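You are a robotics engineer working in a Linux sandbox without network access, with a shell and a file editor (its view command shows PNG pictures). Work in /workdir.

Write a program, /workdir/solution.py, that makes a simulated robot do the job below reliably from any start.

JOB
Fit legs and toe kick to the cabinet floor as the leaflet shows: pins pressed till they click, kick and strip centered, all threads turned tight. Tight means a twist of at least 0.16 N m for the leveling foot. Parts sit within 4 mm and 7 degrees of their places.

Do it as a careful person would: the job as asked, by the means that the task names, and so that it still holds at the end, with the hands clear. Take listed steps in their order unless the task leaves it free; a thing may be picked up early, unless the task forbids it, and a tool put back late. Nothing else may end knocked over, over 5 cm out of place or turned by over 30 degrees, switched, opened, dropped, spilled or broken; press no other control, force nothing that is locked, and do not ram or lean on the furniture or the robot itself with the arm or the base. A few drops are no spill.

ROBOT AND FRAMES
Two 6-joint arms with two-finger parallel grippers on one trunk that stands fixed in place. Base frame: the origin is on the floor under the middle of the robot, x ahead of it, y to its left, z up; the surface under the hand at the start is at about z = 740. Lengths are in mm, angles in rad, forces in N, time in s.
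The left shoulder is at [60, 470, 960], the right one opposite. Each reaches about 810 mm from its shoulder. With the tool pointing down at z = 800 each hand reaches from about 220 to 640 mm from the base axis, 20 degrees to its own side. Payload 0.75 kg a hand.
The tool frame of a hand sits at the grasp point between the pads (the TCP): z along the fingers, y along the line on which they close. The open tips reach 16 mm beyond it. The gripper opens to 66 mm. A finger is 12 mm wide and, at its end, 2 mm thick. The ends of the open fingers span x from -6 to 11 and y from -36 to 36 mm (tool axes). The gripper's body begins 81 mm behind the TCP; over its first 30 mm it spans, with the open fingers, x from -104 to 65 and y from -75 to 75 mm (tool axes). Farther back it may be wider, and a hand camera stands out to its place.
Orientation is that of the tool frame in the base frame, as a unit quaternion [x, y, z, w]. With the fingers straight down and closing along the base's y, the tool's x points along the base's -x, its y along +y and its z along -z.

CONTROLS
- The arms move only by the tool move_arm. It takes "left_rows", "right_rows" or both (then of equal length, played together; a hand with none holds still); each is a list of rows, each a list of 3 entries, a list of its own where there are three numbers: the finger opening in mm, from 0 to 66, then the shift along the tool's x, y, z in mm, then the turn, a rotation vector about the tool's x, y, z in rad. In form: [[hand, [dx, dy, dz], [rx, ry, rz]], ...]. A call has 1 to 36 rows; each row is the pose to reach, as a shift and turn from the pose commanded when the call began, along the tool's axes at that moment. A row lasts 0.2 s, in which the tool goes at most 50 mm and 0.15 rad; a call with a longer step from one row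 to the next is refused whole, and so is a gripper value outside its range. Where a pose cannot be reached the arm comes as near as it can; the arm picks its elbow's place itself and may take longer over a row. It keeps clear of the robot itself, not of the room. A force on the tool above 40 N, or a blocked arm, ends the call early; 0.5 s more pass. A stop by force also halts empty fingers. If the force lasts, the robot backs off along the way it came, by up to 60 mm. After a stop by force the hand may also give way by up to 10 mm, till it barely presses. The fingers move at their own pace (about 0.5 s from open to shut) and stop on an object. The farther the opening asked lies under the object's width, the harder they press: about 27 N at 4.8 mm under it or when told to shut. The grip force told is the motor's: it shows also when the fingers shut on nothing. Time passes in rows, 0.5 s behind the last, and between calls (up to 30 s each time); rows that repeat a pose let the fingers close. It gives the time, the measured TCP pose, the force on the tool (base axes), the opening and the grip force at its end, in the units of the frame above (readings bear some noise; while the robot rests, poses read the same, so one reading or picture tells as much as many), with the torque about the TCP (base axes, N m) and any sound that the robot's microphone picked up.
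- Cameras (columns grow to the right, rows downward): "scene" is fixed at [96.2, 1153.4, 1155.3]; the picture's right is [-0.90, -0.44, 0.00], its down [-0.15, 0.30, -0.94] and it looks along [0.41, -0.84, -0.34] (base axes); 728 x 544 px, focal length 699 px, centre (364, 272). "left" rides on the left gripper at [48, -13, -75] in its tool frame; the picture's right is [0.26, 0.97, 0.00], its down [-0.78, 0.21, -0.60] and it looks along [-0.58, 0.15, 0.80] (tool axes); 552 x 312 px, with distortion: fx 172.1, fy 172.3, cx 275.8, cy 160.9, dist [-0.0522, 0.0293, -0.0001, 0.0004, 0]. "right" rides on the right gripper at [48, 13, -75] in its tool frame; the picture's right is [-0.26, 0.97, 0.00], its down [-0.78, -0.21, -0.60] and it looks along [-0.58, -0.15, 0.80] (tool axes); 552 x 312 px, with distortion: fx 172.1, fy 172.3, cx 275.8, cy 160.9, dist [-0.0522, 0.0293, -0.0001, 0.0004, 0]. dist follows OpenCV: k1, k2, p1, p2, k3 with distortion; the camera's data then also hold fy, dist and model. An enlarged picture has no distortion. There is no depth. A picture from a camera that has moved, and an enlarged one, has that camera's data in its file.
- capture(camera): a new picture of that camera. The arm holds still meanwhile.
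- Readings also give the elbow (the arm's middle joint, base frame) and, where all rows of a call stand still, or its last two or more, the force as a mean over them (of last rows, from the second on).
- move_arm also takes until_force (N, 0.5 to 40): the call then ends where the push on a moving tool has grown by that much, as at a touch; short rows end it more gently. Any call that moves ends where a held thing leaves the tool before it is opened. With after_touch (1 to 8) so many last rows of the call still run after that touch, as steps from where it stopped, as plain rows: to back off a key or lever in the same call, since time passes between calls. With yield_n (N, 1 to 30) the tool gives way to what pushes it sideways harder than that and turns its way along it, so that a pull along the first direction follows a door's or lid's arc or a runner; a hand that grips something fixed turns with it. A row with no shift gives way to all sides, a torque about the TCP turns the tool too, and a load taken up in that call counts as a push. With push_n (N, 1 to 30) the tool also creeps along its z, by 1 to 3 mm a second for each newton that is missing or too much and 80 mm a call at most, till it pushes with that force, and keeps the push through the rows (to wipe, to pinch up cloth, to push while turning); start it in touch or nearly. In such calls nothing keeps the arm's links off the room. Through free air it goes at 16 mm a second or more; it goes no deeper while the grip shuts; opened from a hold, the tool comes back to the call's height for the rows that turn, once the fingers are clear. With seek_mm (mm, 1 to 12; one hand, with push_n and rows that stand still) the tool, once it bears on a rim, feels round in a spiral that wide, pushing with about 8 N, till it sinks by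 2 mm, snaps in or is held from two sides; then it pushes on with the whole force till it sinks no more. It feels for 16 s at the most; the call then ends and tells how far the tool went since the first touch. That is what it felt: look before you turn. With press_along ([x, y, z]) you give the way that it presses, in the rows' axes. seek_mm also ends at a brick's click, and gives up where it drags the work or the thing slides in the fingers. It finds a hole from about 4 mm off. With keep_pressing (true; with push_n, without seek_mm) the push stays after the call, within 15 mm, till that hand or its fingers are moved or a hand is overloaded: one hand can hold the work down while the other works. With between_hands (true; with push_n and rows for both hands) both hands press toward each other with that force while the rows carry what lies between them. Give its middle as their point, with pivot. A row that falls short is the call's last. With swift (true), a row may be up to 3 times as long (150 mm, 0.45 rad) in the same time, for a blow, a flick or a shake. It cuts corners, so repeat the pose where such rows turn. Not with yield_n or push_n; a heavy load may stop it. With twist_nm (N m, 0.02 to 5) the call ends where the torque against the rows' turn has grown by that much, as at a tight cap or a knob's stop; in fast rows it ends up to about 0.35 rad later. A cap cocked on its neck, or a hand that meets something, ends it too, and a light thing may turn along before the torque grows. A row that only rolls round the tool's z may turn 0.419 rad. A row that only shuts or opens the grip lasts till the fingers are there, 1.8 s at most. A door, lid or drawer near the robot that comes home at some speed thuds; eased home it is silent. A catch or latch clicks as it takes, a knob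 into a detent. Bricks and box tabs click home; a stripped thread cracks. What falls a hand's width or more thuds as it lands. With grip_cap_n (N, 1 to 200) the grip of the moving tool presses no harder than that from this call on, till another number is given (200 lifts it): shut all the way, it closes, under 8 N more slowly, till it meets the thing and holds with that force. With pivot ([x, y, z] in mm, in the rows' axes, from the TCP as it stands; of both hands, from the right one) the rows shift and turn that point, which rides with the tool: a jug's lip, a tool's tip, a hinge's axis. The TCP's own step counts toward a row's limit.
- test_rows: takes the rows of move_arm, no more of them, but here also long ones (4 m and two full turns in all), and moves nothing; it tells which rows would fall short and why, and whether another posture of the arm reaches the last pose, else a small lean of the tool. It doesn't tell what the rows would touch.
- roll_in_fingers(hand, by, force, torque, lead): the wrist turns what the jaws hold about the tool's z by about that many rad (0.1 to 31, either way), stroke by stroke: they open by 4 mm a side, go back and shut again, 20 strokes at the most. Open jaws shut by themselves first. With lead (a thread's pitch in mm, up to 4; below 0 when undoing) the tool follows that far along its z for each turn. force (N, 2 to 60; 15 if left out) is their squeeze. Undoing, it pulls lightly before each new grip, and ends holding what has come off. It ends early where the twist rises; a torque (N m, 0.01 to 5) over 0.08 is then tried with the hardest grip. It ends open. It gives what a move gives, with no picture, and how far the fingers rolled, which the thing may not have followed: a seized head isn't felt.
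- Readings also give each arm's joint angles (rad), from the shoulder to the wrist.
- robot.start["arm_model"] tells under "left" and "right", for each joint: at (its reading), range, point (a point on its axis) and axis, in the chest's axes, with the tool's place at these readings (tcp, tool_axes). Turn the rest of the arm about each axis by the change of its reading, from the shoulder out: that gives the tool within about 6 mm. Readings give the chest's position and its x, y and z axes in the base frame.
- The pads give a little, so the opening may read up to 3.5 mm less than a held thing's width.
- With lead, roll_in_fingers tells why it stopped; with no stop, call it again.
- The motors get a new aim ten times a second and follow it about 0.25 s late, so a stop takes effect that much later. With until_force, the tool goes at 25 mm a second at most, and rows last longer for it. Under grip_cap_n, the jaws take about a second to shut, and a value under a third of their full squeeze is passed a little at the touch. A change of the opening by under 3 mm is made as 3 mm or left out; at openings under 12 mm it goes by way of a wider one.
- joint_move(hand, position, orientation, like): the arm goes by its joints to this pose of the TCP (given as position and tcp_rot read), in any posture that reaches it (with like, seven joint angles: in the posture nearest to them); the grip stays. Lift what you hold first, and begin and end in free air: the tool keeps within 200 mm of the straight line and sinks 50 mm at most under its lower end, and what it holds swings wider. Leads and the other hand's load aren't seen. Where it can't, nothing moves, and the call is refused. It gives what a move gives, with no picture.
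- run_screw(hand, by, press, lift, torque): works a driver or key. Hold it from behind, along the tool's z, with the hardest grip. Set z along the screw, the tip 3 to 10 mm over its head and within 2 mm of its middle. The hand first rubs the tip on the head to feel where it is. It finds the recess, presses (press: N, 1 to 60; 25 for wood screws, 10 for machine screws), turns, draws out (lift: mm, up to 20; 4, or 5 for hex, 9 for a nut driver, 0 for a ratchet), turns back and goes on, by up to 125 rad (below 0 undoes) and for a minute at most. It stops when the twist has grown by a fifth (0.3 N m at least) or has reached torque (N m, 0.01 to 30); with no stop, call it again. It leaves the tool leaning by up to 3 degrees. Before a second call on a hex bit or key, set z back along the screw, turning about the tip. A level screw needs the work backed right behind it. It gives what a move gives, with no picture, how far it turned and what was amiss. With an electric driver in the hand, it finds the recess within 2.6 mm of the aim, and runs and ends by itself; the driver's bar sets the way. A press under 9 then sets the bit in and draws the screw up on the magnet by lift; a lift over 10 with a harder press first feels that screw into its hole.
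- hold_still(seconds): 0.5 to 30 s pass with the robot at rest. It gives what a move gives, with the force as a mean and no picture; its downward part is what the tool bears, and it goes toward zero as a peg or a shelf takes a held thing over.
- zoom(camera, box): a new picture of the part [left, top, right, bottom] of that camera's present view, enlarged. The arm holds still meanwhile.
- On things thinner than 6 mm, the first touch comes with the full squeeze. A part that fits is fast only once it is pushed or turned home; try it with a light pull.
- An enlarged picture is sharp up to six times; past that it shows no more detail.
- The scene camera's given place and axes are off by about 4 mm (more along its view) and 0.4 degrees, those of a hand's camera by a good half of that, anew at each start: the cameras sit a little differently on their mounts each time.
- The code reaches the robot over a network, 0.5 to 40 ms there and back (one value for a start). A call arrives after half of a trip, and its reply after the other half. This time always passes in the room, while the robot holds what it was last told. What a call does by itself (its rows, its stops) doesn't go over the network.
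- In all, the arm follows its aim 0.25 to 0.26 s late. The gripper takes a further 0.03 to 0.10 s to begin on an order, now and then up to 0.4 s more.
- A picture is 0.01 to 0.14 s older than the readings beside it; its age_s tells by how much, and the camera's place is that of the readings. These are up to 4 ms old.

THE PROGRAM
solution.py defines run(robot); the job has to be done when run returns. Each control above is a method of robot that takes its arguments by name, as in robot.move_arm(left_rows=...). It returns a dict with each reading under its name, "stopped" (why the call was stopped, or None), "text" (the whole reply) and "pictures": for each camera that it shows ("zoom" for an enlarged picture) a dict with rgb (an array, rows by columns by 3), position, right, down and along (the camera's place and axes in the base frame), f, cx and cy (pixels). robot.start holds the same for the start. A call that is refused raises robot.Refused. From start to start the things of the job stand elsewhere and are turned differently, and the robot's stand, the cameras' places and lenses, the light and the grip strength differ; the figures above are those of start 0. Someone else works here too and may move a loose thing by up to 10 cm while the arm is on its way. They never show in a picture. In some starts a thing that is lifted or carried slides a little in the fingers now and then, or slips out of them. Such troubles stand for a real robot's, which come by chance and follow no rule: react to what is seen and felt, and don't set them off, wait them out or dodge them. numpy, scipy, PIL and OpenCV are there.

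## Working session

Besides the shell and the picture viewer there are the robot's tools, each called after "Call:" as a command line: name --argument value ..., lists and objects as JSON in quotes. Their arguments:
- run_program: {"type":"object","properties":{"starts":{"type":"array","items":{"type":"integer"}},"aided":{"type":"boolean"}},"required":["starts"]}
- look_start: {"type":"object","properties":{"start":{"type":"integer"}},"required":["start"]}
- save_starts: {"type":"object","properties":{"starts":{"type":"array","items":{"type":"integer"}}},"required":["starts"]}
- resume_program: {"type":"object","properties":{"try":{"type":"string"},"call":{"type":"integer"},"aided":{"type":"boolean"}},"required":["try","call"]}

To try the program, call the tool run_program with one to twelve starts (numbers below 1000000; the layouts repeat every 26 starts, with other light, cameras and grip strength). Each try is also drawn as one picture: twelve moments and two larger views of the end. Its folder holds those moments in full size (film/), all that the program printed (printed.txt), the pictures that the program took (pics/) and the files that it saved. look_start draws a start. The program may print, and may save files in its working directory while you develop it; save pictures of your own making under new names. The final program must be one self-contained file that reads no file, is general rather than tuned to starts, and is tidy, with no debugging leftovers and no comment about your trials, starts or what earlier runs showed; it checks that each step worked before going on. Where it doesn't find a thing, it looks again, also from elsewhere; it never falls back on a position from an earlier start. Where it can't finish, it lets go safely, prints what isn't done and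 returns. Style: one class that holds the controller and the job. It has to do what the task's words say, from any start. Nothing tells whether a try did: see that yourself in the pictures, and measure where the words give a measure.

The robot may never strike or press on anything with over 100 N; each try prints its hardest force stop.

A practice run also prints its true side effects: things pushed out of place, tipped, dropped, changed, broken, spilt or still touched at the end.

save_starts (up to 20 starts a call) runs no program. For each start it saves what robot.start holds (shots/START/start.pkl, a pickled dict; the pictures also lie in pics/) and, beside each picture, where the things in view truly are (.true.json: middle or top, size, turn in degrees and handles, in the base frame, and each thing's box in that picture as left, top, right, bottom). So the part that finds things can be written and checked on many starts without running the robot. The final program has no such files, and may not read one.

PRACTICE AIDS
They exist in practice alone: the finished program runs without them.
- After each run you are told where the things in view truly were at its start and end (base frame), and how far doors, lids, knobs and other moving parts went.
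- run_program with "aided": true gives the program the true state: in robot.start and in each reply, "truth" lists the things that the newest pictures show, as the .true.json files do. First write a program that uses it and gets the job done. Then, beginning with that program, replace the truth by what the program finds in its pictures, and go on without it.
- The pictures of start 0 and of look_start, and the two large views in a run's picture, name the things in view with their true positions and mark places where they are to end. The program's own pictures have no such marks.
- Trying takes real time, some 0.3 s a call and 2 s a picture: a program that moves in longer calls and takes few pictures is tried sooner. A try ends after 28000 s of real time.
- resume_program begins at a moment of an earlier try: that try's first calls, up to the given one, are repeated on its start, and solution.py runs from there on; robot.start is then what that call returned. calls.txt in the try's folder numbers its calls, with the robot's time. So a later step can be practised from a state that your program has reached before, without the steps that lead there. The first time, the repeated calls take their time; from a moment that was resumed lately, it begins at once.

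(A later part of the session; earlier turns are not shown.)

```bash
cd /workdir && cat src/a_geom.py src/b_model.py
```

```text
"""Fit legs, clips, feet, toe kick and sealing strip to a cabinet floor panel with two arms."""
from functools import lru_cache
from itertools import product
from types import SimpleNamespace as Record

import cv2
import numpy as np
from scipy.optimize import least_squares
from scipy.spatial import ConvexHull
from scipy.spatial.transform import Rotation

PI = np.pi
DEG = PI / 180
EX, EY, EZ = np.eye(3)


# ---------------------------------------------------------------- rigid frames

def turn(vector):
    return cv2.Rodrigues(np.asarray(vector, float))[0]


def rotvec(R):
    return Rotation.from_matrix(R[:3, :3]).as_rotvec()


def frame(p=(0, 0, 0), R=None):
    T = np.eye(4)
    T[:3, 3] = p
    if R is not None:
        T[:3, :3] = R
    return T


def inv(T):
    return frame(-T[:3, 3] @ T[:3, :3], T[:3, :3].T)


def apply(T, P):
    return np.asarray(P) @ T[:3, :3].T + T[:3, 3]


def moved(T, shift):
    return frame(T[:3, 3] + shift, T[:3, :3])


def nudged(T, x):
    """T shifted by x[:3] and turned about its origin by x[3:], both in the outer axes."""
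    return frame(T[:3, 3] + x[:3], turn(x[3:]) @ T[:3, :3])


def gap(A, B):
    """The nudge that takes B to A."""
    return np.r_[A[:3, 3] - B[:3, 3], rotvec(A[:3, :3] @ B[:3, :3].T)]


def unit(v):
    v = np.asarray(v, float)
    return v / np.maximum(np.linalg.norm(v, axis=-1, keepdims=True), 1e-9)


def norm(v):
    return float(np.linalg.norm(v))


def skew(v):
    return np.cross(np.eye(3), v)


def angle_between(a, b):
    return float(np.arccos(np.clip(unit(a) @ unit(b), -1, 1)))


def aligning(a, b):
    """The least rotation that takes direction a to direction b."""
    return turn(unit(np.cross(a, b)) * angle_between(a, b))


def heading(T):
    return float(np.arctan2(T[1, 0], T[0, 0]))


def upright(T, z):
    """T set level at height z."""
    return frame([*T[:2, 3], z], turn(EZ * heading(T)))


def spread(mm, degrees, axes=np.eye(3), lever=(0, 0, 0)):
    """Covariance of a nudge, given along axes, with the turns about a point at lever from the origin."""
    M = np.kron(np.eye(2), axes)
    M[:3, 3:] = skew(lever) @ axes
    sigma = np.r_[np.broadcast_to(mm, 3), np.broadcast_to(degrees, 3) * DEG]
    return M @ np.diag(sigma ** 2) @ M.T


# ---------------------------------------------------------------- shapes

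def shape(boxes=(), rods=(), wedges=(), rings=(), patches=(), step=1.5):
    """Convex solids with sampled edges.

    boxes: x0, x1, y0, y1, z0, z1, edge radius. rods: x, y, z0, z1, radius, edge radius.
    wedges: two level rectangles x0, x1, y0, y1, z. rings: x, y, z, radius of a bore.
    patches: x0, x1, y0, y1, z of a label.
    """
    corners, edges = [], []

    def line(a, b, n1, n2, bevel, flat=False):
        count = max(1, round(norm(b - a) / step))
        for t in (np.arange(count) + .5) / count:
            edges.append([*(a + t * (b - a)), *unit(b - a), *n1, *n2, bevel, flat])

    def circle(x, y, z, radius, n1, side, bevel, flat=False):
        for a in np.linspace(0, 2 * PI, max(14, round(2 * PI * radius / step)), endpoint=False):
            out = np.array([np.cos(a), np.sin(a), 0])
            edges.append([*([x, y, z] + radius * out), *np.cross(EZ, out), *n1, *(side * out), bevel, flat])

    def face_normal(grid, axis, side):
        face = grid.take(side, axis)
        normal = unit(np.cross(face[1, 1] - face[0, 0], face[1, 0] - face[0, 1]))
        return normal * np.sign(normal @ (face.mean((0, 1)) - grid.mean((0, 1, 2))))

    for low, high, bevel in [((*b[:4], b[4]), (*b[:4], b[5]), b[6]) for b in boxes] + [(*w, 0) for w in wedges]:
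        grid = np.array([[[[r[i], r[2 + j], r[4]] for r in (low, high)] for j in (0, 1)] for i in (0, 1)], float)
        corners.append(grid.reshape(8, 3))
        for i, j in ((0, 1), (0, 2), (1, 2)):
            for si, sj in np.ndindex(2, 2):
                line(*grid.take(sj, j).take(si, i), face_normal(grid, i, si), face_normal(grid, j, sj), bevel)
    for x, y, z0, z1, radius, bevel in rods:
        a = np.linspace(0, 2 * PI, 16, endpoint=False)
        corners.append(np.array([[x + radius * np.cos(t), y + radius * np.sin(t), z] for t in a for z in (z0, z1)]))
        circle(x, y, z0, radius, -EZ, 1, bevel)
        circle(x, y, z1, radius, EZ, 1, bevel)
    for x, y, z, radius in rings:
        circle(x, y, z, radius, EZ, 0, 0, True)
    for x0, x1, y0, y1, z in patches:
        loop = np.array([[x0, y0, z], [x1, y0, z], [x1, y1, z], [x0, y1, z]], float)
        for a, b in zip(loop, np.roll(loop, 1, 0)):
            line(a, b, EZ, 0 * EZ, 0, True)
    planes = [np.unique(ConvexHull(c).equations.round(5), axis=0) for c in corners]
    points = np.vstack(corners)
    s = Record(corners=corners, planes=np.vstack(planes), first=np.cumsum([0] + [len(p) for p in planes[:-1]]),
               rods=rods, step=step, low=points.min(0), high=points.max(0), edges=np.reshape(edges, (-1, 14)))
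    s.middle, s.radius = (s.low + s.high) / 2, norm(s.high - s.low) / 2
    p, n1, n2 = s.edges[:, :3], s.edges[:, 6:9], s.edges[:, 9:12]
    filled = sum(distance(s, p + .3 * (a * n1 + b * n2)) < 0 for a in (-1, 1) for b in (-1, 1))
    s.edges[filled != 1, 12] = 0
    s.edges[filled == 3, 6:12] = 0
    s.edges = s.edges[(filled % 2 == 1) | (s.edges[:, 13] > 0)]
    return s


def distance(s, P):
    """Lower bound of the distance from points to a shape; below zero inside it."""
    return np.maximum.reduceat(P @ s.planes[:, :3].T + s.planes[:, 3], s.first, axis=1).min(1)


def hidden(s, P, eye, skin=.25):
    """Which points the shape hides from the eye (all in the shape's frame)."""
    height = P @ s.planes[:, :3].T + s.planes[:, 3] + skin
    rate = (eye - P) @ s.planes[:, :3].T
    t = -height / np.where(abs(rate) < 1e-9, 1e-9, rate)
    enter = np.maximum.reduceat(np.where(rate <= -1e-9, t, 0), s.first, axis=1)
    leave = np.minimum.reduceat(np.where(rate > -1e-9, t, 1), s.first, axis=1)
    return (np.maximum(enter, 0) < np.minimum(leave, 1)).any(1)


def outline(s, eye):
    """Points, tangents and weights of the edges that a shape shows to an eye in its own frame."""
    e = s.edges
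    P, D, n1, n2, bevel = e[:, :3], e[:, 3:6], e[:, 6:9], e[:, 9:12], e[:, 12:13]
    ray = unit(eye - P)
    f1, f2 = (n1 * ray).sum(1), (n2 * ray).sum(1)
    rim = f1 * f2 < 0
    side = unit(np.cross(D, ray))
    side *= np.sign((side * (n1 + n2)).sum(1))[:, None]
    P = P + bevel * (np.where(rim[:, None], side, unit(n1 + n2)) - n1 - n2)
    front = (np.maximum(f1, f2) > .02) | ~n1.any(1)
    weight = np.where(rim | (e[:, 13] > 0), 1, np.where(n1.any(1) & (e[:, 12] < .6), .5, .25))
    test, P, D, weight = [e[front, :3]], [P[front]], [D[front]], [weight[front]]
    for x, y, z0, z1, radius, bevel in s.rods:
        away = eye[:2] - [x, y]
        if norm(away) > 1.05 * radius:
            z = np.arange(z0 + bevel + .5, z1 - bevel, s.step)
            for a in np.arctan2(away[1], away[0]) + np.arccos(radius / norm(away)) * np.array([-1, 1]):
                P.append(np.c_[np.tile([x + radius * np.cos(a), y + radius * np.sin(a)], (len(z), 1)), z])
                test.append(P[-1])
                D.append(np.tile(EZ, (len(z), 1)))
                weight.append(np.ones(len(z)))
    seen = ~hidden(s, np.vstack(test), eye)
    return np.vstack(P)[seen], np.vstack(D)[seen], np.concatenate(weight)[seen]


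def tube(outer, inner, z0, z1, bevel=0):
    """The four walls of a square tube, by its half widths."""
    return [(-outer, outer, inner, outer, z0, z1, bevel), (-outer, outer, -outer, -inner, z0, z1, bevel),
            (inner, outer, -inner, inner, z0, z1, bevel), (-outer, -inner, -inner, inner, z0, z1, bevel)]


# ---------------------------------------------------------------- the things of the job

TABLE = 740.
PANEL_TOP = TABLE + 18
FOOT_TOP = PANEL_TOP + 118
LEVELS = (TABLE, PANEL_TOP, FOOT_TOP)
CORNERS = [(x, y) for y in (55, -85) for x in (-150, 150)]
SOCKET_SEATS = [frame([x, y, 0], turn(EZ * PI * (x > 0))) for x, y in CORNERS]
# For each kind, in the leaflet's order: what it goes to, its seats in the panel's frame, how far above the seat
# it meets its opening, the height of the point that meets it, the force that takes it down, and how far
# above its seat it may then stay.
FITS = {
    'socket': Record(base='panel', seats=SOCKET_SEATS, entry=9., nose=-9., force=8., slack=4.5),
    'pin': Record(base='socket', seats=[T @ frame([44, 0, 4]) for T in SOCKET_SEATS],
                  entry=14.3, nose=-14.3, force=6., slack=7.5),
    'leg': Record(base='socket', seats=[frame([x, y, 4]) for x, y in CORNERS], entry=22., nose=0., force=4., slack=4.5),
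    'clip': Record(base='leg', seats=[frame([x, y, 26]) for x, y in CORNERS[:2]], entry=68., nose=0., force=4., slack=4.5),
    'foot': Record(base='leg', seats=[frame([x, y, 94]) for x, y in CORNERS], entry=12., nose=0., force=3., slack=8.2),
    'kick': Record(base='panel', seats=[frame([0, 89.85, 29.2])], entry=24.8, force=7.),
    'strip': Record(base='panel', seats=[frame([0, 89.85, 97.2])], entry=12., force=7.),
}
LANES = {'kick': frame([0, 8, 0]), 'strip': frame([0, -30, 0])}
THREAD_PITCH, THREAD_TRAVEL = 2., 5.
BORES = [(side * x, row + y, 0, 3.9) for side in (-1, 1) for row in (55, -85)
         for x, y in ((162, 13), (162, -13), (124, 0), (106, 0))]
LABELS = [(-65, 65, 53, 71, 0), (-55, 55, -40, 0, 0)]
SHAPES = {
    'panel': shape([(-190, 190, -125, 125, -18, 0, 0)], rings=BORES, patches=LABELS, step=2.5),
    'socket': shape([(-21, 56, -21, 21, 0, 4, .3), *tube(18.45, 14.45, 4, 26, .3)], rings=[(44, 0, 4, 4.6)],
                    rods=[(x, y, -9, 0, 3.4, .9) for x, y in ((-12, 13), (-12, -13), (26, 0))]),
    'pin': shape(rods=[(0, 0, 0, 14, 8, 1.5), (0, 0, -14.3, 0, 3.5, 1.9)], step=1),
    'leg': shape([(-14, 14, -14, 14, 0, 90, 1)], [(0, 0, 90, 102, 4.4, .5)]),
    'clip': shape([*tube(18.5, 14.45, 0, 24, .3), (-14, 14, 18.5, 28.5, 0, 28, .7),
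                   (-14, 14, 28.5, 41.2, 0, 3.2, .2), (-14, 14, 41.2, 45.8, 0, 28, .7)]),
    'foot': shape(rods=[(0, 0, 0, 16.3, 16.6, 0), (0, 0, 16.3, 24, 23, 1)]),
    'kick': shape([(-190, 190, -6, 6, 0, 80, 1)], step=3),
    'strip': shape([(-190, 190, -9.6, 9.6, 12, 16, .9), (-190, 190, 6.5, 9.6, 0, 12, .9),
                    (-190, 190, -9.6, -6.5, 0, 12, .9)], step=3),
    'block': shape([(-100, 100, -18, 18, 0, 20, 0)], rings=[(x, 0, 20, 4.2) for x in (-75, -25, 25, 75)], step=2.5),
    'stand': shape([(-80, 80, -17, 17, 0, 6, 0), (-80, 80, -17, -6.5, 6, 18, 0), (-80, 80, 6.5, 17, 6, 18, 0)], step=3),
    'leaflet': shape([(0, 3, -206, 206, 0, 295, 0)], step=4),
    'platform': shape([(-300, 172, -700, 700, 0, 835, 0)], [(60, y, 835, 990, 95, 0) for y in (-470, 470)], step=200),
}
MARKINGS = shape([(*label[:4], -1, 0, 0) for label in LABELS] + [(-190, 190, y - 1, y + 1, -18, 0, 0) for y in (-125, 125)]
                 + [(x - 1, x + 1, -125, 125, -18, 0, 0) for x in (-190, 190)], step=200)
LEAFLET_LEAN = turn(EY * 30 * DEG)
BODY = shape([(-30, 30, -77, 77, -108, -76, 0), (-115, -30, -25, 25, -140, -92, 0),
              (30, 65, -30, 30, -105, -68, 0), (-35, 35, -35, 35, -230, -108, 0)], step=14)
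PAD_X = 3.
FINGER_TIP = np.array([PAD_X, 0, 16])


@lru_cache(None)
def fingers(opening, grow=0.):
    """Both fingers in the tool frame, thickened by grow."""
    def level(side, x0, x1, thick, z):
        return (PAD_X + x0 - grow, PAD_X + x1 + grow, *sorted(side * np.array([opening / 2, opening / 2 + thick + grow])), z)
    return shape(wedges=[w for side in (-1, 1) for w in (
        (level(side, -22, 21, 25, -50), level(side, -5, 5, 2, 16 + grow)),
        (level(side, -26, 22, 26, -80), level(side, -22, 23, 26, -45)))], step=7)


def finger_tips(opening):
    tips = shape(wedges=[((PAD_X - 11, PAD_X + 12, *sorted(side * (opening / 2 + np.array([.8, 11.5]))), -14),
                          (PAD_X - 5, PAD_X + 5, *sorted(side * (opening / 2 + np.array([0, 1.7]))), 16))
                         for side in (-1, 1)], step=1)
    tips.edges = tips.edges[tips.edges[:, 2] > -6]
    return tips


def skin_points(s, spacing):
    """Points spread over the edges and faces of a shape."""
    points = [s.edges[:, :3], *s.corners]
    for c in s.corners:
        a, b = c[np.array(np.triu_indices(len(c), 1))[:, ::1 if len(c) == 8 else 5]]
        points += [a + t * (b - a) for t in np.linspace(0, 1, 2 + int(np.ptp(c, axis=0).max() / spacing))]
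    points = np.vstack(points)
    return points[np.unique(np.round(points / spacing), axis=0, return_index=True)[1]]


@lru_cache(None)
def hand_points(opening):
    jaws = fingers(opening)
    return np.vstack([skin_points(BODY, 16), *BODY.corners, skin_points(jaws, 7), *jaws.corners])


@lru_cache(None)
def part_points(kind):
    s = SHAPES[kind]
    return np.vstack([skin_points(s, 7 if s.radius < 100 else 12), *s.corners])


# ---------------------------------------------------------------- arm kinematics

SIDE = {'left': 1, 'right': -1}
OTHER = {'left': 'right', 'right': 'left'}
UPPER_ARM, FOREARM, HAND, ELBOW_SET = np.hypot(300, 59.55), 300., 199.8, np.arctan2(59.55, 300)
LOWEST_JOINTS = np.array([-2., -1.2, .33, -2.3, .25, -2.9])
HIGHEST_JOINTS = np.array([2., 1.21, 3., 2.3, 2.1, 2.9])
PLAY = np.array([2.7, 6.3, 7, 3, 3.5, 2.5]) / 1000
PLAY_UNDER_WEIGHT = np.array([0, .9, 0, 0, 0, 0]) / 1000
SAG = np.array([0, -2.3, -2.2, -12, -6, 0]) / 1000
STIFFNESS = np.array([55., 265, 250, 25, 90, 10])
MIDDLE_JOINTS = np.array([.6, .4, 1.5, 0, 1.2, .5])


def shoulder(hand):
    return np.array([60., 470. * SIDE[hand], 960.])


def chain(hand, q):
    """Tool pose, joint axes and points on them, for joint angles q."""
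    mirror = -SIDE[hand]
    base = turn(EZ * mirror * q[0])
    arm = base @ turn(EY * (q[1] + q[2] - PI / 2))
    rolled = arm @ turn(EX * mirror * q[3])
    R = rolled @ turn(EY * q[4]) @ turn(EX * mirror * q[5]) @ turn(EY * PI / 2)
    root = shoulder(hand)
    elbow = root + base @ [np.sin(q[1] + ELBOW_SET), 0, np.cos(q[1] + ELBOW_SET)] * UPPER_ARM
    wrist = elbow + arm[:, 0] * FOREARM
    axes = np.array([mirror * EZ, base[:, 1], base[:, 1], mirror * arm[:, 0], rolled[:, 1], mirror * R[:, 2]])
    return frame(wrist + R[:, 2] * HAND, R), axes, np.array([root, root, elbow, wrist, wrist, wrist])


def forward(hand, q):
    return chain(hand, q)[0]


def inverse(hand, T):
    """Joint angles for tool poses with the elbow up; beyond reach the arm is left stretched."""
    mirror = -SIDE[hand]
    x, y, z = np.moveaxis(T[..., :3, 3] - T[..., :3, 2] * HAND - shoulder(hand), -1, 0)
    d = np.clip(np.sqrt(x * x + y * y + z * z), 50, UPPER_ARM + FOREARM - 1e-6)
    swing = np.arctan2(y, x)
    rise = np.arccos((UPPER_ARM ** 2 + d * d - FOREARM ** 2) / (2 * UPPER_ARM * d))
    bend = np.arccos((d * d - UPPER_ARM ** 2 - FOREARM ** 2) / (2 * UPPER_ARM * FOREARM))
    q1, q2 = np.arctan2(np.hypot(x, y), z) - rise - ELBOW_SET, bend + ELBOW_SET
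    c, s, cp, sp = np.cos(swing), np.sin(swing), np.sin(q1 + q2), -np.cos(q1 + q2)
    axes = np.moveaxis(np.array([[c * cp, s * cp, -sp], [-s, c, 0 * c], [c * sp, s * sp, cp]]), (0, 1), (-2, -1))
    M = axes @ T[..., :3, :3]
    return np.stack([mirror * swing, q1, q2, mirror * np.arctan2(M[..., 1, 2], -M[..., 2, 2]),
                     np.arccos(np.clip(M[..., 0, 2], -1, 1)), mirror * np.arctan2(M[..., 0, 1], -M[..., 0, 0])], -1)


def weight_on(hand, q):
    """The torque of the arm's own weight on each joint, to scale."""
    T, axes, points = chain(hand, q)
    masses = ((points[1] + points[2]) / 2, (points[2] + points[3]) / 2, T[:3, 3] - 120 * T[:3, 2])
    return sum(((c - points)[:, 1::-1] * axes[:, :2] * [-1, 1]).sum(1) * (np.arange(6) <= last)
               for c, last in zip(masses, (1, 2, 4))) / 110


def joint_error(hand, q, error):
    """True minus read joint angles; error holds offsets, gains and sag under the arm's weight."""
    return error[:6] + error[6:12] * (q - MIDDLE_JOINTS) + error[12:18] * weight_on(hand, q)


def pointing(yaw, tilt=0., roll=0.):
    """Tool axes: fingers down, turned by yaw, their tips swung forward by tilt and to the left by roll."""
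    return turn(EZ * yaw) @ turn(-EY * tilt) @ turn(EX * roll) @ np.diag([-1., 1, -1])
```

```bash
cd /workdir && cat src/c_vis.py && sed -n 1,170p src/d_find.py
```

```text
# ---------------------------------------------------------------- pictures

def lens_of(picture):
    """The camera's data as the robot gives them."""
    axes = Rotation.from_matrix(np.transpose([picture['right'], picture['down'], picture['along']]))
    T = frame(picture['position'], axes.as_matrix())
    return Record(given=T, T=T, f=picture['f'], centre=np.array([picture['cx'], picture['cy']]),
                  size=np.array(picture['rgb'].shape[1::-1]))


def box_around(lens, T, points, margin):
    """The part of the picture of a camera at T that shows world points with a margin in mm."""
    uv, depth = project(Record(T=T, f=lens.f, centre=lens.centre), points)
    pad = margin * lens.f / np.maximum(depth[:, None], 40)
    low, high = np.clip((uv - pad).min(0), 0, lens.size), np.clip((uv + pad).max(0), 0, lens.size)
    half = lens.size / 2 * np.clip(((high - low) / lens.size).max(), 1 / 5.5, 1)
    middle = np.clip((low + high) / 2, half, lens.size - half)
    return [*(middle - half).tolist(), *(middle + half).tolist()]


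def make_view(picture):
    """A picture to work with. The caller sets its pose T, its screens ((shape, pose) pairs in the way) and what counts."""
    lens = lens_of(picture)
    return Record(rgb=np.asarray(picture['rgb'], np.uint8), given=lens.T, T=lens.T, f=lens.f, centre=lens.centre - .5,
                  size=lens.size, screens=[], counts=1, token=object())


def recent(count):
    """Keep what a function gave for the views that it was last asked about."""
    def wrap(function):
        kept = {}

        def cached(view, *args):
            key = (view.token, *args)
            kept[key] = kept.pop(key) if key in kept else function(view, *args)
            if len(kept) > count:
                del kept[next(iter(kept))]
            return kept[key]
        return cached
    return wrap


def smoothed(view):
    return cv2.GaussianBlur(view.rgb.astype(np.float32), (0, 0), .7)


@recent(4)
def gradients(view):
    """The picture's slopes along its columns and rows, and their size in its grain."""
    image = smoothed(view)
    gx, gy = (cv2.Sobel(image, -1, *d, scale=1 / 8) for d in ((1, 0), (0, 1)))
    return gx * view.counts, gy * view.counts, max(float(np.median(np.sqrt((gx[::2, ::2] ** 2 + gy[::2, ::2] ** 2).mean(2)))), .3)


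def project(view, P):
    Y = (P - view.T[:3, 3]) @ view.T[:3, :3]
    depth = np.maximum(Y[..., 2:], 1.)
    return Y[..., :2] / depth * view.f + view.centre, depth[..., 0]


def on_plane(view, uv, z):
    """Where the rays through pixels meet a level plane."""
    uv = np.asarray(uv, float)
    ray = np.concatenate([(uv - view.centre) / view.f, np.ones_like(uv[..., :1])], -1) @ view.T[:3, :3].T
    return view.T[:3, 3] + ray * ((z - view.T[2, 3]) / np.minimum(ray[..., 2:], -1e-3))


def in_picture(view, uv, margin=3):
    return ((uv > margin) & (uv < view.size - 1 - margin)).all(-1)


def sample(image, uv):
    uv = uv.astype(np.float32)
    return cv2.remap(image, uv[..., 0], uv[..., 1], cv2.INTER_LINEAR, borderMode=cv2.BORDER_REPLICATE)


def unscreened(view, P, screens=()):
    free = np.ones(len(P), bool)
    for s, T in [*view.screens, *screens]:
        back = inv(T)
        free &= ~hidden(s, apply(back, P), apply(back, view.T[:3, 3]))
    return free


def visible_edges(view, s, T, screens=()):
    """Edge points of a posed shape in view: world points, pixel normals and weights."""
    P, D, weight = outline(s, apply(inv(T), view.T[:3, 3]))
    P, D = apply(T, P), D @ T[:3, :3].T
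    uv, depth = project(view, P)
    along = project(view, P + .1 * D)[0] - uv
    length = np.linalg.norm(along, axis=1) * 10
    keep = in_picture(view, uv) & (depth > 20)
    keep[keep] = unscreened(view, P[keep], screens)
    weight = weight * np.minimum(1, length * s.step / 2) * np.minimum(1, 2 * length * depth / view.f)
    return P[keep], unit(along[keep])[:, ::-1] * [1, -1], weight[keep]


def edge_peaks(view, uv, normal, reach):
    """Along each normal: the offsets and strengths (0 to 1) of the edges that cross it."""
    offsets = np.arange(-reach - 1, reach + 2, dtype=float)
    line = uv[:, None] + offsets[:, None] * normal[:, None]
    tangent = (normal[:, ::-1] * [1, -1])[:, None]
    *slopes, grain = gradients(view)
    gx, gy = (sum(sample(g, line + t * tangent) for t in (-1.2, 0, 1.2)) / 3 for g in slopes)
    nx, ny = normal[:, None, :1], normal[:, None, 1:]
    across = np.sqrt(((gx * nx + gy * ny) ** 2).mean(2))
    astray = np.sqrt(((gx * ny - gy * nx) ** 2).mean(2))
    a, b, c = across[:, :-2], across[:, 1:-1], across[:, 2:]
    peak = (b > a) & (b >= c) & (astray[:, 1:-1] < .45 * b)
    sharp = np.maximum(b - .8 * np.minimum(np.roll(across, 3, 1), np.roll(across, -3, 1))[:, 1:-1], 0)
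    fine = np.clip(.5 * (a - c) / np.minimum(a - 2 * b + c, -1e-6), -.5, .5)
    return offsets[1:-1] + fine, peak * sharp ** 2 / (sharp ** 2 + (2 * grain) ** 2)


def fit(s, T0, prior, views, screens=(), blur=4., start=None):
    """The pose near T0 (covariance prior) that lays the shape's edges on those of the pictures.

    blur is how many pixels the start may be off. The result also tells the share of the edges
    that were found (score), how much of them was in view (seen) and the covariance (cov).
    """
    T, stiff = T0 if start is None else start, np.linalg.inv(prior)
    result = Record(T=T, score=0., seen=0., cov=prior, info=0 * stiff)
    for sigma in [*np.geomspace(max(blur, .8), .8, 2 + int(2 * np.log2(max(blur, 1)))), .7]:
        found = []
        for view in views:
            P, normal, weight = visible_edges(view, s, T, screens)
            if len(P):
                uv = project(view, P)[0]
                found.append((view, apply(inv(T), P), normal, weight, uv,
                              *edge_peaks(view, uv, normal, int(2.5 * sigma + 1))))
        if not found:
            return result
        for _ in range(3):
            H, g, hit, total = np.zeros((6, 6)), np.zeros(6), 0, 0
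            for view, local, normal, weight, uv0, offset, strength in found:
                P = apply(T, local)
                uv, depth = project(view, P)
                miss = offset - ((uv - uv0) * normal).sum(1)[:, None]
                like = strength * np.exp(-.5 * (miss / sigma) ** 2)
                mass = like.sum(1)
                pull = np.c_[normal * view.f, -((uv - view.centre) * normal).sum(1)] / depth[:, None] @ view.T[:3, :3].T
                J = np.c_[pull, np.cross(P - T[:3, 3], pull)]
                w = weight ** 2 * mass / (mass + .15) / (2 * sigma ** 2 + 1)
                H += J.T @ (J * w[:, None])
                g += J.T @ (w * (like * miss).sum(1) / (mass + 1e-9))
                hit += weight @ (strength * np.exp(-.5 * (miss / 1.2) ** 2)).max(1)
                total += weight.sum()
            T = nudged(T, np.linalg.solve(H + stiff, g - stiff @ gap(T, T0)))
        result = Record(T=T, score=hit / max(total, 1e-6), seen=total, cov=np.linalg.inv(H + stiff), info=H)
    return result


@recent(60)
def ridges(view):
    """For each pixel, how clear an edge runs through it and in which direction, both from 0 to 255."""
    gx, gy, grain = gradients(view)
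    xx, xy, yy = ((a * b).mean(2) for a, b in ((gx, gx), (gx, gy), (gy, gy)))
    size, angle = np.sqrt(xx + yy), .5 * np.arctan2(2 * xy, xx - yy)
    normal = np.stack([np.cos(angle), np.sin(angle)], -1)
    grid = np.stack(np.meshgrid(*map(np.arange, view.size)), -1)
    near = [sample(size, grid + k * normal) for k in (-1, 1, -3, 3)]
    sharp = np.maximum(size - .8 * np.minimum(*near[2:]), 0) * (size >= np.maximum(*near[:2]))
    return np.uint8(255 * sharp ** 2 / (sharp ** 2 + (3 * grain) ** 2)), np.uint8(angle % PI / PI * 255)


@recent(16)
def soft_ridges(view, radius):
    """Eight maps, one for each edge direction, of how near a clear edge lies, from 0 to 255."""
    strength, angle = ridges(view)
    shares = np.float32(np.maximum(np.cos(2 * PI * (np.arange(256) / 255 - np.arange(8)[:, None] / 8)), 0) ** 3)
    return np.uint8([np.minimum(cv2.GaussianBlur(strength * share[angle], (0, 0), radius) * 2.5 * radius, 255)
                     for share in shares])


def vote(view, s, T, shifts, grid, screens=(), most=90):
    """For each shift of the posed shape, the share of its edges near edges of the picture; and their weight."""
    P, normal, weight = visible_edges(view, s, T, screens)
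    if weight.sum() < 4:
        return np.zeros(len(shifts)), 0.
    total, pick = weight.sum(), np.linspace(0, len(P) - 1, min(most, len(P))).astype(int)
    P, normal, weight = P[pick], normal[pick], weight[pick]
    uv, depth = project(view, P + shifts[:, None])
    maps = soft_ridges(view, int(np.clip(round(.5 * grid * view.f / np.median(depth)), 1, 6)))
    u, v = np.moveaxis(np.clip(np.rint(uv), 0, view.size - 1).astype(int), -1, 0)
    direction = np.rint(np.arctan2(normal[:, 1], normal[:, 0]) * 8 / PI).astype(int) % 8
    return (maps[direction, v, u] * in_picture(view, uv, 0)) @ weight / weight.sum() / 255, total


# ---------------------------------------------------------------- finding things

# For each kind: how many there are, the height of its telling face, and the least and most of its
# brightness, warmth (red over blue, logarithmic) and redness (red over green), against the table top.
LOOKS = {
    'kick': (1, 826, (.1, .9), (-1., -.2), (-.6, -.07)), 'strip': (1, 756, (.15, .85), (.3, .8), (.22, .42)),
    'block': (1, 760, (.75, 2.), (.28, .8), (.06, .3)), 'pin': (4, 748, (.2, 2.), (.8, 4.), (.38, 2.)),
    'socket': (4, 760, (0., .55), (-.35, .3), (-.15, .15)), 'foot': (4, 764, (0., .6), (-.35, .3), (-.15, .15)),
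    'leg': (4, 830, (.3, 2.5), (-.4, .2), (-.2, .12)), 'clip': (2, 764, (.2, 2.5), (-.5, .15), (-.2, .12)),
    'table': (1, TABLE, (.55, 1.6), (-.15, .15), (-.1, .1)),
}
# The directions of a part that can point down when it rests on the table; the usual ones first.
DOWNS = {
    'socket': [(0, 0, -1), (0, 0, 1), (0, 1, .116), (0, -1, .116), (-1, 0, .116)],
    'pin': [(1, 0, 0), (0, 0, 1), (1, 0, -.36)], 'leg': [(0, 0, -1), (1, 0, 0)],
    'foot': [(0, 0, -1), (0, 0, 1), (1, 0, -.393), (1, 0, 0)],
    'clip': [(0, 0, -1), (1, 0, 0), (-1, 0, 0), (0, -1, 0), (0, 1, 0), (0, -.108, 1)],
    'kick': [(0, 0, -1), (0, 1, 0)], 'strip': [(0, 0, -1), (0, 1, 0), (0, -1, 0), (0, 0, 1)], 'block': [(0, 0, -1)],
}
USUAL = {'pin': 2}
FOLDS = {'pin': 0, 'foot': 0, 'leg': 4, 'kick': 2, 'strip': 2, 'block': 2}
CELL = 4.
GRID = np.stack(np.meshgrid(np.arange(176, 860, CELL), np.arange(-500, 770, CELL), [0.], indexing='ij'), -1)[:, :, 0]
SPOTS = np.array([[x, y, TABLE] for x in range(275, 640, 25) for y in range(-300, 620, 25)], float)


def resting(kind, down, place, yaw, level=TABLE):
    """The pose of a part that rests on a level with its middle over place."""
    down = unit(down)
    R = turn(EZ * yaw) @ (turn(EX * PI) if down[2] > .999 else aligning(down, -EZ))
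    s = SHAPES[kind]
    return frame([*(place[:2] - (R @ s.middle)[:2]), level - (np.vstack(s.corners) @ R[2]).min()], R)


def yaws(kind, down, step):
    folds = FOLDS.get(kind, 1) if abs(unit(down)[2]) > .999 else 1
    return np.arange(0, 2 * PI / folds - 1e-6, step * DEG) if folds else [0.]


def middle_of(thing):
    return apply(thing.T, SHAPES[thing.kind].middle)


def table_colour(views, panel):
    places = GRID[18:126:4, 10:-10:4].reshape(-1, 3) + EZ * TABLE
    places = places[distance(SHAPES['panel'], apply(inv(panel), places)) > 10]
    pixels = [(view, project(view, places)[0]) for view in views]
    return np.median(np.vstack([sample(smoothed(view), uv[None])[0][in_picture(view, uv)] for view, uv in pixels]), 0)


def tint(view, kind):
    """Which pixels have the colour of a kind."""
    r, g, b = np.moveaxis((smoothed(view) + 2) / view.white, 2, 0)
    marks = (r + g + b) / 3, np.log(r / b), np.log(r / g)
    return np.prod([(m > low) & (m < high) for m, (low, high) in zip(marks, LOOKS[kind][2:])], 0).astype(np.float32)


def covered(view, screens):
    """Which pixels the posed shapes take up."""
    mask = np.zeros(view.size[::-1], np.uint8)
    for s, T in screens:
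        for corners in s.corners:
            P = apply(T, corners)
            P = np.vstack([P + t * (np.roll(P, k, 0) - P) for k in (1, 2, 4) for t in (0, .25, .5, .75)])
            uv, depth = project(view, P)
            if (depth > 8).sum() > 2:
                cv2.fillConvexPoly(mask, cv2.convexHull(np.rint(uv[depth > 8]).astype(np.int32)), 1)
    return cv2.dilate(mask, np.ones((7, 7))) > 0


def heat(views, kind, screens, level=None):
    """For each cell of the table, how well the views agree that the kind's colour shows there."""
    places = GRID + EZ * (level or LOOKS[kind][1])
    screens = [(s, T) for s, T in screens if apply(T, np.vstack(s.corners))[:, 2].max() > places[0, 0, 2] - 25]
    votes, weights = np.zeros((2, *GRID.shape[:2]))
    for view in views:
        free = ~covered(view, view.screens + screens)
        marks = tint(view, kind) * free
        if kind in ('leg', 'clip'):
            marks = np.minimum(cv2.GaussianBlur(ridges(view)[0] * marks, (0, 0), view.f / 60) / 34, 1)
        uv, depth = project(view, places)
        weight = in_picture(view, uv) * (sample(free.astype(np.float32), uv) > .5) * (300 / np.maximum(depth, 200)) ** 3
        votes += weight * sample(marks, uv)
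        weights += weight
    return (votes / (weights + .15)).astype(np.float32)


def table_top(views):
    """Which cells lie on the table, whose near edge is found by its colour."""
    white = cv2.blur(heat(views, 'table', []), (21, 1))
    return (np.cumsum(white > .4, axis=0) > 2) | (GRID[..., 0] > 238)


def slide(mm=6., degrees=8.):
    """Covariance of a thing that rests on a level surface."""
    return spread([mm, mm, 1.], [.6, .6, degrees])


def agree(kind, T, views, screens=(), blur=4.):
    """Fit a resting thing in each view that shows it, and join the results."""
    s, fits = SHAPES[kind], []
    for view in views:
        uv, depth = project(view, apply(T, np.vstack(s.corners)))
        if (in_picture(view, uv) & (depth < 520)).any() or s.radius > 90:
            fits.append(fit(s, T, spread([6, 6, 2], [1, 1, 8]), [view], screens, blur))
    fits = [f for f in fits if f.seen > 10]
    H, g = np.linalg.inv(slide(20, 20)), np.zeros(6)
    for f in fits:
        if f.score > .45:
            weight = f.info @ np.linalg.inv(np.eye(6) + spread(1.5, .3) @ f.info)
            H, g = H + weight, g + weight @ gap(f.T, T)
    seen = sum(f.seen for f in fits)
    return Record(kind=kind, T=nudged(T, np.linalg.solve(H, g) * [1, 1, 0, 0, 0, 1]), fitted=False, seen=seen,
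                  score=sum(f.score * f.seen for f in fits) / (seen + 8))


def best_votes(kind, poses, views, shifts, grid, screens=()):
    """Pairs of share and pose: for each posed shape the shift that the views speak for most, best first."""
    shares, weights = np.zeros((len(poses), len(shifts))), np.full((len(poses), 1), 8.)
    for view in views:
        for k, T in enumerate(poses):
            share, weight = vote(view, SHAPES[kind], T, shifts, grid, screens)
            shares[k] += share * weight
            weights[k] += weight
    found = [(share.max(), moved(T, shifts[share.argmax()])) for T, share in zip(poses, shares / weights)]
    return sorted(found, key=lambda pair: -pair[0])


def square(half_x, half_y, step):
    return np.array([[x, y, 0] for x in np.arange(-half_x, half_x + .1, step) for y in np.arange(-half_y, half_y + .1, step)])


def clearest(kind, place, views, screens):
    """The two views that show a part at a place best."""
    probes = np.vstack([place + z * EZ + square(20, 20, 20) for z in (0, SHAPES[kind].high[2])])

    def worth(view):
        uv, depth = project(view, probes)
        return (in_picture(view, uv, 6) & unscreened(view, probes, screens)).mean() ** 2 * min(view.f / depth.mean(), 1.3)

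    return [view for view in sorted(views, key=worth)[:-3:-1] if worth(view) > .05]


def guesses(kind, place, views, screens, step):
    """The views that show a place best, and the likely rests of a part there as (share, pose, down)."""
    best, found = clearest(kind, np.r_[place[:2], TABLE], views, screens), []
    step *= .7 if kind == 'pin' else 1
    for down in DOWNS[kind][:USUAL.get(kind, 1)] if best else ():
        poses = [resting(kind, down, place, yaw) for yaw in yaws(kind, down, 20 if kind == 'pin' else 3.4 * step)]
        found += [(*pair, down) for pair in best_votes(kind, poses, best, square(7 * step, 7 * step, step), step, screens)[:3]]
    return best, sorted(found, key=lambda guess: -guess[0])


def find_near(kind, place, views, screens):
    """The best fit of a part of that kind around a place."""
    best, likely = guesses(kind, place, views, screens, 3.)
    found = [Record(score=0.)]
    for _, T, down in likely[:6]:
        T = fit(SHAPES[kind], T, slide(), best[:1], screens, best[0].f / 85).T
        found.append(agree(kind, resting(kind, down, apply(T, SHAPES[kind].middle), yaw_of(T, kind, down)), views, screens))
    return max(found, key=lambda thing: thing.score)


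def yaw_of(T, kind, down):
    return rotvec(T[:3, :3] @ resting(kind, down, EZ, 0)[:3, :3].T)[2]


def bar_guesses(kind, views, screens, level, downs):
    """Likely poses of one of the long things on a level, one for each side that it may lie on."""
```

```bash
cd /workdir && sed -n 171,330p src/d_find.py && cat src/e_grasp.py
```

```text
    s = SHAPES[kind]
    _, width, height = abs(resting(kind, downs[0], EZ, 0)[:3, :3]) @ (s.high - s.low)
    warm = heat(views, kind, [pair for pair in screens if level < PANEL_TOP or pair[0] is not SHAPES['panel']], level + height)
    warm *= table_top(views)
    offsets, best = square(200, 200, CELL).reshape(101, 101, 3), (0, None)
    for yaw in np.arange(0, PI, 2 * DEG):
        x, y, _ = np.moveaxis(abs(offsets @ turn(EZ * yaw)), 2, 0)
        inside = (x < s.high[0]) * np.clip(width / 2 + 2 - y, 0, 4)
        around = (x < s.high[0] + 20) * (y < width / 2 + 22) * (inside == 0)
        match = cv2.filter2D(warm, -1, inside / inside.sum() - .7 * around / around.sum(), borderType=cv2.BORDER_CONSTANT)
        best = max(best, (match.max(), (GRID.reshape(-1, 3)[match.argmax()], yaw)), key=lambda pair: pair[0])
    for down in downs if best[0] > .15 else ():
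        place, yaw = best[1]
        poses = [resting(kind, down, place, yaw + extra * DEG, level) for extra in np.arange(-3, 3.1, 1)]
        yield best_votes(kind, poses, views, square(6, 15, 3) @ turn(EZ * yaw).T, 3, screens)[0][1]


def find_bar(kind, views, screens, level=TABLE):
    """The best fit of one of the long things that stands upright on a level."""
    for T in bar_guesses(kind, views, screens, level, [-EZ]):
        return agree(kind, agree(kind, T, views, screens, 6).T, views, screens)
    return Record(score=0.)


def find_fallen(kind, views, things):
    """The best fit of a bar that may lie on any side, and somewhat aslant."""
    s, screens, found = SHAPES[kind], screens_of(things), []
    for level in LEVELS[:3 if kind == 'strip' else 2]:
        for downs in [DOWNS[kind]] if kind == 'strip' else [[down] for down in DOWNS[kind]]:
            for T in bar_guesses(kind, views, screens, level, downs):
                flat = kind == 'kick' and T[2, 2] < .5
                prior = spread([6, 6, 4], [12 if flat else 1.5, 1.5, 3], upright(T, 0)[:3, :3], T[:3, :3] @ s.middle)
                found.append(Record(kind=kind, **vars(fit(s, T, prior, views, screens, 8))))
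    found = [bar for bar in found if bar.seen > 100 and not any(overlap(bar, t) for t in things if t.kind == 'panel')]
    return max(found, key=lambda bar: bar.seen * (bar.score - .6) + 100 * bar.score, default=Record(score=0.))


def side_up(found, view, screens):
    """The fit of a strip with that side up which explains the most edges; the one found where that is in doubt."""
    s, up, fits = SHAPES['strip'], found.T[2, :3], []
    middle = apply(found.T, s.middle)
    level = min(LEVELS, key=lambda z: abs(z + 9 - middle[2]))
    for down in DOWNS['strip']:
        T = resting('strip', down, middle, heading(found.T), level)
        other = fit(s, T, spread([5, 5, .3], [.1, .1, 5], lever=T[:3, :3] @ s.middle), [view], screens, view.f / 35)
        worth = other.seen * (other.score - .55)
        fits.append((1.3 * max(worth, 1), found) if up @ down < -.7 else (worth, other))
    return max(fits, key=lambda pair: pair[0])[1]


def end_of(view, kind, T, end):
    """How far from the middle of a posed bar its top ends on one side, its rounding included; None where it doesn't show."""
    x = np.arange(172, 245, .25)
    lines = np.array([np.c_[end * x, 0 * x + y, 0 * x + SHAPES[kind].high[2]] for y in (-2, 0, 2)])
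    uv = project(view, apply(T, lines))[0]
    colour = np.log(sample(smoothed(view), uv).mean(0) + 8)
    jump = np.linalg.norm(colour[10:] - colour[:-10], axis=1) * in_picture(view, uv).all(0)[10:]
    first = np.argmax(jump > .25)
    if jump[first] > .25 and unscreened(view, apply(T, lines[1, :first + 20])).all():
        inner, outer = (np.exp(colour[np.clip(first + k, 0, len(x) - 1)]) for k in (-2, 18))
        share = np.clip((outer - np.exp(colour[first:first + 18])) @ (outer - inner) / norm(outer - inner) ** 2, 0, 1)
        return x[first] + .25 * share.sum() + .55
    return None


def find_leaflet(views, kick, screens):
    poses = [frame([max(kick[0], 650) + 75, kick[1], TABLE], turn(EZ * yaw * DEG) @ LEAFLET_LEAN) for yaw in range(-12, 13, 3)]
    T = best_votes('leaflet', poses, views, square(95, 150, 5), 6, screens)[0][1]
    return agree('leaflet', T, views, screens, 8)


def screens_of(things):
    return [(SHAPES[thing.kind], thing.T) for thing in things if thing.kind != 'platform']


def distances(thing, z):
    """How far the cells of the table, at a height, lie from a thing."""
    return distance(SHAPES[thing.kind], apply(inv(thing.T), GRID.reshape(-1, 3) + EZ * z)).reshape(GRID.shape[:2])


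def hot_spots(kind, warm, things):
    """The warmest places of a map of the table, away from the known things."""
    warm, spots = cv2.GaussianBlur(warm, (0, 0), 1 if kind == 'pin' else 2.5), []
    for thing in things:
        warm *= distances(thing, TABLE + 12) > (2 if kind == 'pin' else 8)
    while warm.max() > .1 and len(spots) < 40:
        spots.append(GRID.reshape(-1, 3)[warm.argmax()])
        warm *= np.linalg.norm(GRID - spots[-1], axis=2) > (20 if kind == 'pin' else 32)
    return spots


def around(place, things):
    return [t for t in things if norm(middle_of(t)[:2] - place[:2]) < SHAPES[t.kind].radius + 110]


def find_parts(kind, views, things):
    """The parts of a kind that stand on the table, away from the known things."""
    wanted, top, found = LOOKS[kind][0], table_top(views), []
    ranked = [guess for spot in hot_spots(kind, heat(views, kind, screens_of(things)) * top, things)
              for guess in guesses(kind, spot, views, screens_of(around(spot, things)), 5.)[1][:1]]
    for _, T, _ in sorted(ranked, key=lambda guess: -guess[0])[:3 * wanted + 3]:
        place = apply(T, SHAPES[kind].middle)
        if sum(part.score > .55 for part in found) < wanted and all(norm(middle_of(part) - place) > 18 for part in found):
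            near = around(place, things + found)
            part = find_near(kind, place, views, screens_of(near))
            if (part.score > .4 and top.flat[np.linalg.norm(GRID - middle_of(part), axis=2).argmin()]
                    and not any(overlap(part, other) for other in near)):
                found.append(part)
    return sorted(found, key=lambda part: -part.score)[:wanted]


def novel(view, things):
    """A view in which only those edges count that no known thing explains."""
    known = covered(view, view.screens + [(MARKINGS if t.kind == 'panel' else SHAPES[t.kind], t.T) for t in things])
    return Record(**{**vars(view), 'counts': ~known[..., None], 'token': object()})


def stray_spots(kind, views, things, panel):
    """Places on the table or the panel where something of a kind's looks shows."""
    others = [thing for thing in things if thing is not panel]
    inside = distances(panel, PANEL_TOP - 5) < 0
    low, high = (heat(views, kind, screens_of(others) + [(MARKINGS, panel.T)], z + 14) for z in (TABLE, PANEL_TOP))
    spots = hot_spots(kind, np.where(inside, high, low) * table_top(views), others)
    return [spot + EZ * (PANEL_TOP if distance(SHAPES['panel'], apply(inv(panel.T), [spot + EZ * 750]))[0] < 0 else TABLE)
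            for spot in spots]


def find_strays(kind, place, views, things, leaning):
    """Fits of a part that lies on any side around a place, or leans on something; worth tells how much each explains."""
    s, screens, found = SHAPES[kind], screens_of(around(place, things)), []
    best, downs = clearest(kind, place, views, screens), unit(DOWNS[kind])
    if leaning:
        cone = [[.38 * np.cos(a), .38 * np.sin(a), 1] for a in np.arange(6) * PI / 3 + .5]
        downs = [aligning(EZ + [1e-3, 0, 0], down) @ unit(side) for down in downs for side in cone]
    poses = [resting(kind, down, place, yaw, place[2]) for down in downs for yaw in yaws(kind, down, 15)]
    step = 2.5 if kind == 'pin' else 4
    for _, T in best_votes(kind, poses, best[:1], square(9 * step, 9 * step, step), step)[:24 if leaning else 12] if best else ():
        lever = T[:3, :3] @ s.middle
        prior = spread([6, 6, 5], 10, lever=lever) if leaning else spread([6, 6, 1], [.6, .6, 8], lever=lever)
        T = fit(s, T, prior, best[:1], screens, best[0].f / 70).T
        if leaning and len(best) > 1:
            ray = unit(T[:3, 3] + lever - best[0].T[:3, 3])
            T = best_votes(kind, [T], best, ray * np.arange(-24, 25, 3)[:, None], 3)[0][1]
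        T = fit(s, T, prior, best, screens).T
        fits = [fit(s, T, spread(1.5, .7, lever=lever), [view], screens, 2.5) for view in best]
        seen, hits = sum(f.seen for f in fits), sum(f.seen * f.score for f in fits)
        found.append(Record(kind=kind, T=T, fitted=False, seen=seen, score=hits / (seen + 8),
                            worth=(hits - .3 * seen) * (.85 if leaning else 1)))
    return found


def credible(kind, found):
    """Whether a close look found a part. A standing leg mirrors what is around it and shows only some of its edges."""
    return found.score > (.36 if kind == 'leg' and found.T[2, 2] > .9 else .47)


def overlap(a, b):
    """Whether a would stand inside the bounds of b."""
    s, P = SHAPES[b.kind], apply(inv(b.T) @ a.T, part_points(a.kind))
    return ((P > s.low + 3.5) & (P < s.high - 3.5)).all(1).mean() > .02

# ---------------------------------------------------------------- ways to hold a part

# Point on the part, line along which the fingers close, width there, where that point lies on the pads (x, z),
# and the price of fitting the part with that pinch. Spare pinches only serve to fetch a part from an awkward place.
SPARE = np.inf
PINCHES = {
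    'socket': [*(((0, 0, 15), axis, 36.9, (PAD_X, 8), 0) for axis in (EX, EY)), ((8, 0, 2), EY, 42., (PAD_X, 11), SPARE)],
    'pin': [((0, 0, 7), EY, 16., (PAD_X, 12), 0), ((0, 0, 0), EZ, 28.3, (PAD_X, 12), SPARE)],
    'leg': [((0, 0, 72), EY, 28., (PAD_X, 2), 0), ((0, 0, 72), EY, 28., (PAD_X, 9), 3)],
    'clip': [((0, 0, 14), EX, 37., (PAD_X, 7), 0), ((0, 33, 19), EX, 28., (PAD_X, 4), SPARE),
             ((0, 23.5, 14), EZ, 28., (PAD_X, 11), SPARE),
             *(((x, 30.1, 19.5), EY, 31.4, (PAD_X, 12), SPARE) for x in (-4.5, 4.5))],
    'foot': [((0, 0, 20), EY, 46., (0, 7), 0), ((0, 0, 7), EY, 33.2, (PAD_X, 12), SPARE)],
    'kick': [((x, 0, z), EY, 12., (PAD_X, 3), abs(x) / 30 + price)
             for x in (0, 20, -20, 40, -40) for z, price in ((35, 0), (45, 3), (63, 9))],
    'strip': [*(((x, 0, 9), EY, 19.2, (PAD_X, 11), abs(x) / 30) for x in (0, 30, -30, 60, -60)),
              *(((x, 0, 8), EZ, 16., (PAD_X, 10), SPARE) for x in (0, 20, -20))],
}
# Fingers need not close square on a part, which then swings into line: the leans and twists that serve, in degrees.
LEANS = {'kick': range(-24, 25, 2), 'strip': range(-24, 25, 2), 'socket': range(-18, 19, 6), 'clip': range(-18, 19, 6),
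         'leg': range(-12, 13, 6)}
TWISTS = dict.fromkeys(('socket', 'pin', 'leg', 'clip'), range(-24, 25, 8))
# A bar is hooked in: it leans about its outer lower edge, comes down beside its place and is pushed over.
BARS = {'kick': Record(edge=np.array([0, 6., 0]), lean=15 * DEG, aside=-3.5),
        'strip': Record(edge=np.array([0, 6.5, 0]), lean=13 * DEG, aside=4.)}


@lru_cache(None)
def holds(kind):
    """All ways to hold a part: its pose in the tool frame and the width between the pads."""
    found = []
    for point, axis, width, (x, z), price in PINCHES[kind]:
        for y in (axis, -axis):
            for angle in np.arange(-180, 180, 15 if axis[2] else 5) * DEG:
                way = turn(y * angle) @ (EX if axis[2] else -EZ)
                T = inv(frame(point, np.transpose([np.cross(y, way), y, way])) @ frame([-x, 0, -z]))
                if play(kind, T, width + 4) > .2 and (price < SPARE or play(kind, T, width + 14) > 2):
                    found.append(Record(T=T, width=width, point=point, pinch=apply(T, point), price=price))
    return found


def play(kind, T, opening):
    """The room between the open hand and a part that lies at T in the tool frame."""
    return distance(SHAPES[kind], apply(inv(T), hand_points(2 * int(opening / 2)))).min()


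def twins(kind, T):
    """The poses that look the same as T."""
    count = FOLDS.get(kind, 1) or 24
    return [T @ frame(R=turn(EZ * 2 * PI * k / count)) for k in range(count)]


def swung(kind, T, lean, twist):
    """For each hold, the pose into which a part at T swings as fingers that lean and are twisted close on it."""
    points = apply(T, [hold.point for hold in holds(kind)])
    axes = np.array([hold.T[1, :3] for hold in holds(kind)]) @ T[:3, :3].T
    lift = np.array([EZ * (hold.width / 2 + 4) * abs(np.sin(lean)) for hold in holds(kind)])
    R = turn(EZ * twist) @ Rotation.from_rotvec(unit(np.cross(EZ, axes)) * lean).as_matrix()
    poses = np.tile(T, (len(R), 1, 1))
    poses[:, :3, :3], poses[:, :3, 3] = R @ T[:3, :3], points + lift + np.einsum('hij,hj->hi', R, T[:3, 3] - points)
    return poses


def hooked(kind, lean, aside, height):
    """The pose of a bar on its way in, in the frame of its seat; lean and aside are shares of the full ones."""
    bar = BARS[kind]
    return frame(bar.edge + [0, aside * bar.aside, height], turn(-EX * lean * bar.lean)) @ frame(-bar.edge)


def over(value, limit, scale):
    return (np.maximum(value - limit, 0) / scale) ** 2


def strain(q, T):
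    """How awkward postures are: a leaning tool, a stretched elbow, a straight or far turned wrist."""
    q = np.moveaxis(q, -1, 0)
    return (over(np.arccos(np.clip(-T[..., 2, 2], -1, 1)), 0, .5) + over(.85, q[2], .18) + over(.6, q[4], .25)
            + over(abs(q[3]), 1.2, .6) + over(abs(q[5]), 1.6, .9) + over(q[4], 1.85, .2))


def cheapest_stops(cost, extra):
    """The cheapest way from the first row's place to the second's, by way of up to two of the other rows.

    cost tells how hard each hold (column) is at each place, extra is the price of a further carry.
    Returns the total and the (place, hold) pairs at which the part is taken and set down.
    """
    holding, trail, best = cost[0], [[(0, h)] for h in range(cost.shape[1])], (np.inf, [])
    for carries in range(3 if len(cost) > 2 else 1):
        if carries:
            lying = holding + cost[2:]
            again = lying.min(1)[:, None] + cost[2:] + extra
            came = lying.argmin(1)
            trail = [trail[came[r]] + [(r + 2, came[r]), (r + 2, h)] for h, r in enumerate(again.argmin(0))]
            holding = again.min(0)
        total = holding + cost[1]
        if total.min() < best[0]:
            best = total.min(), trail[total.argmin()] + [(1, total.argmin())]
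        if best[0] < (carries + 1) * extra:
            break
    return best
```

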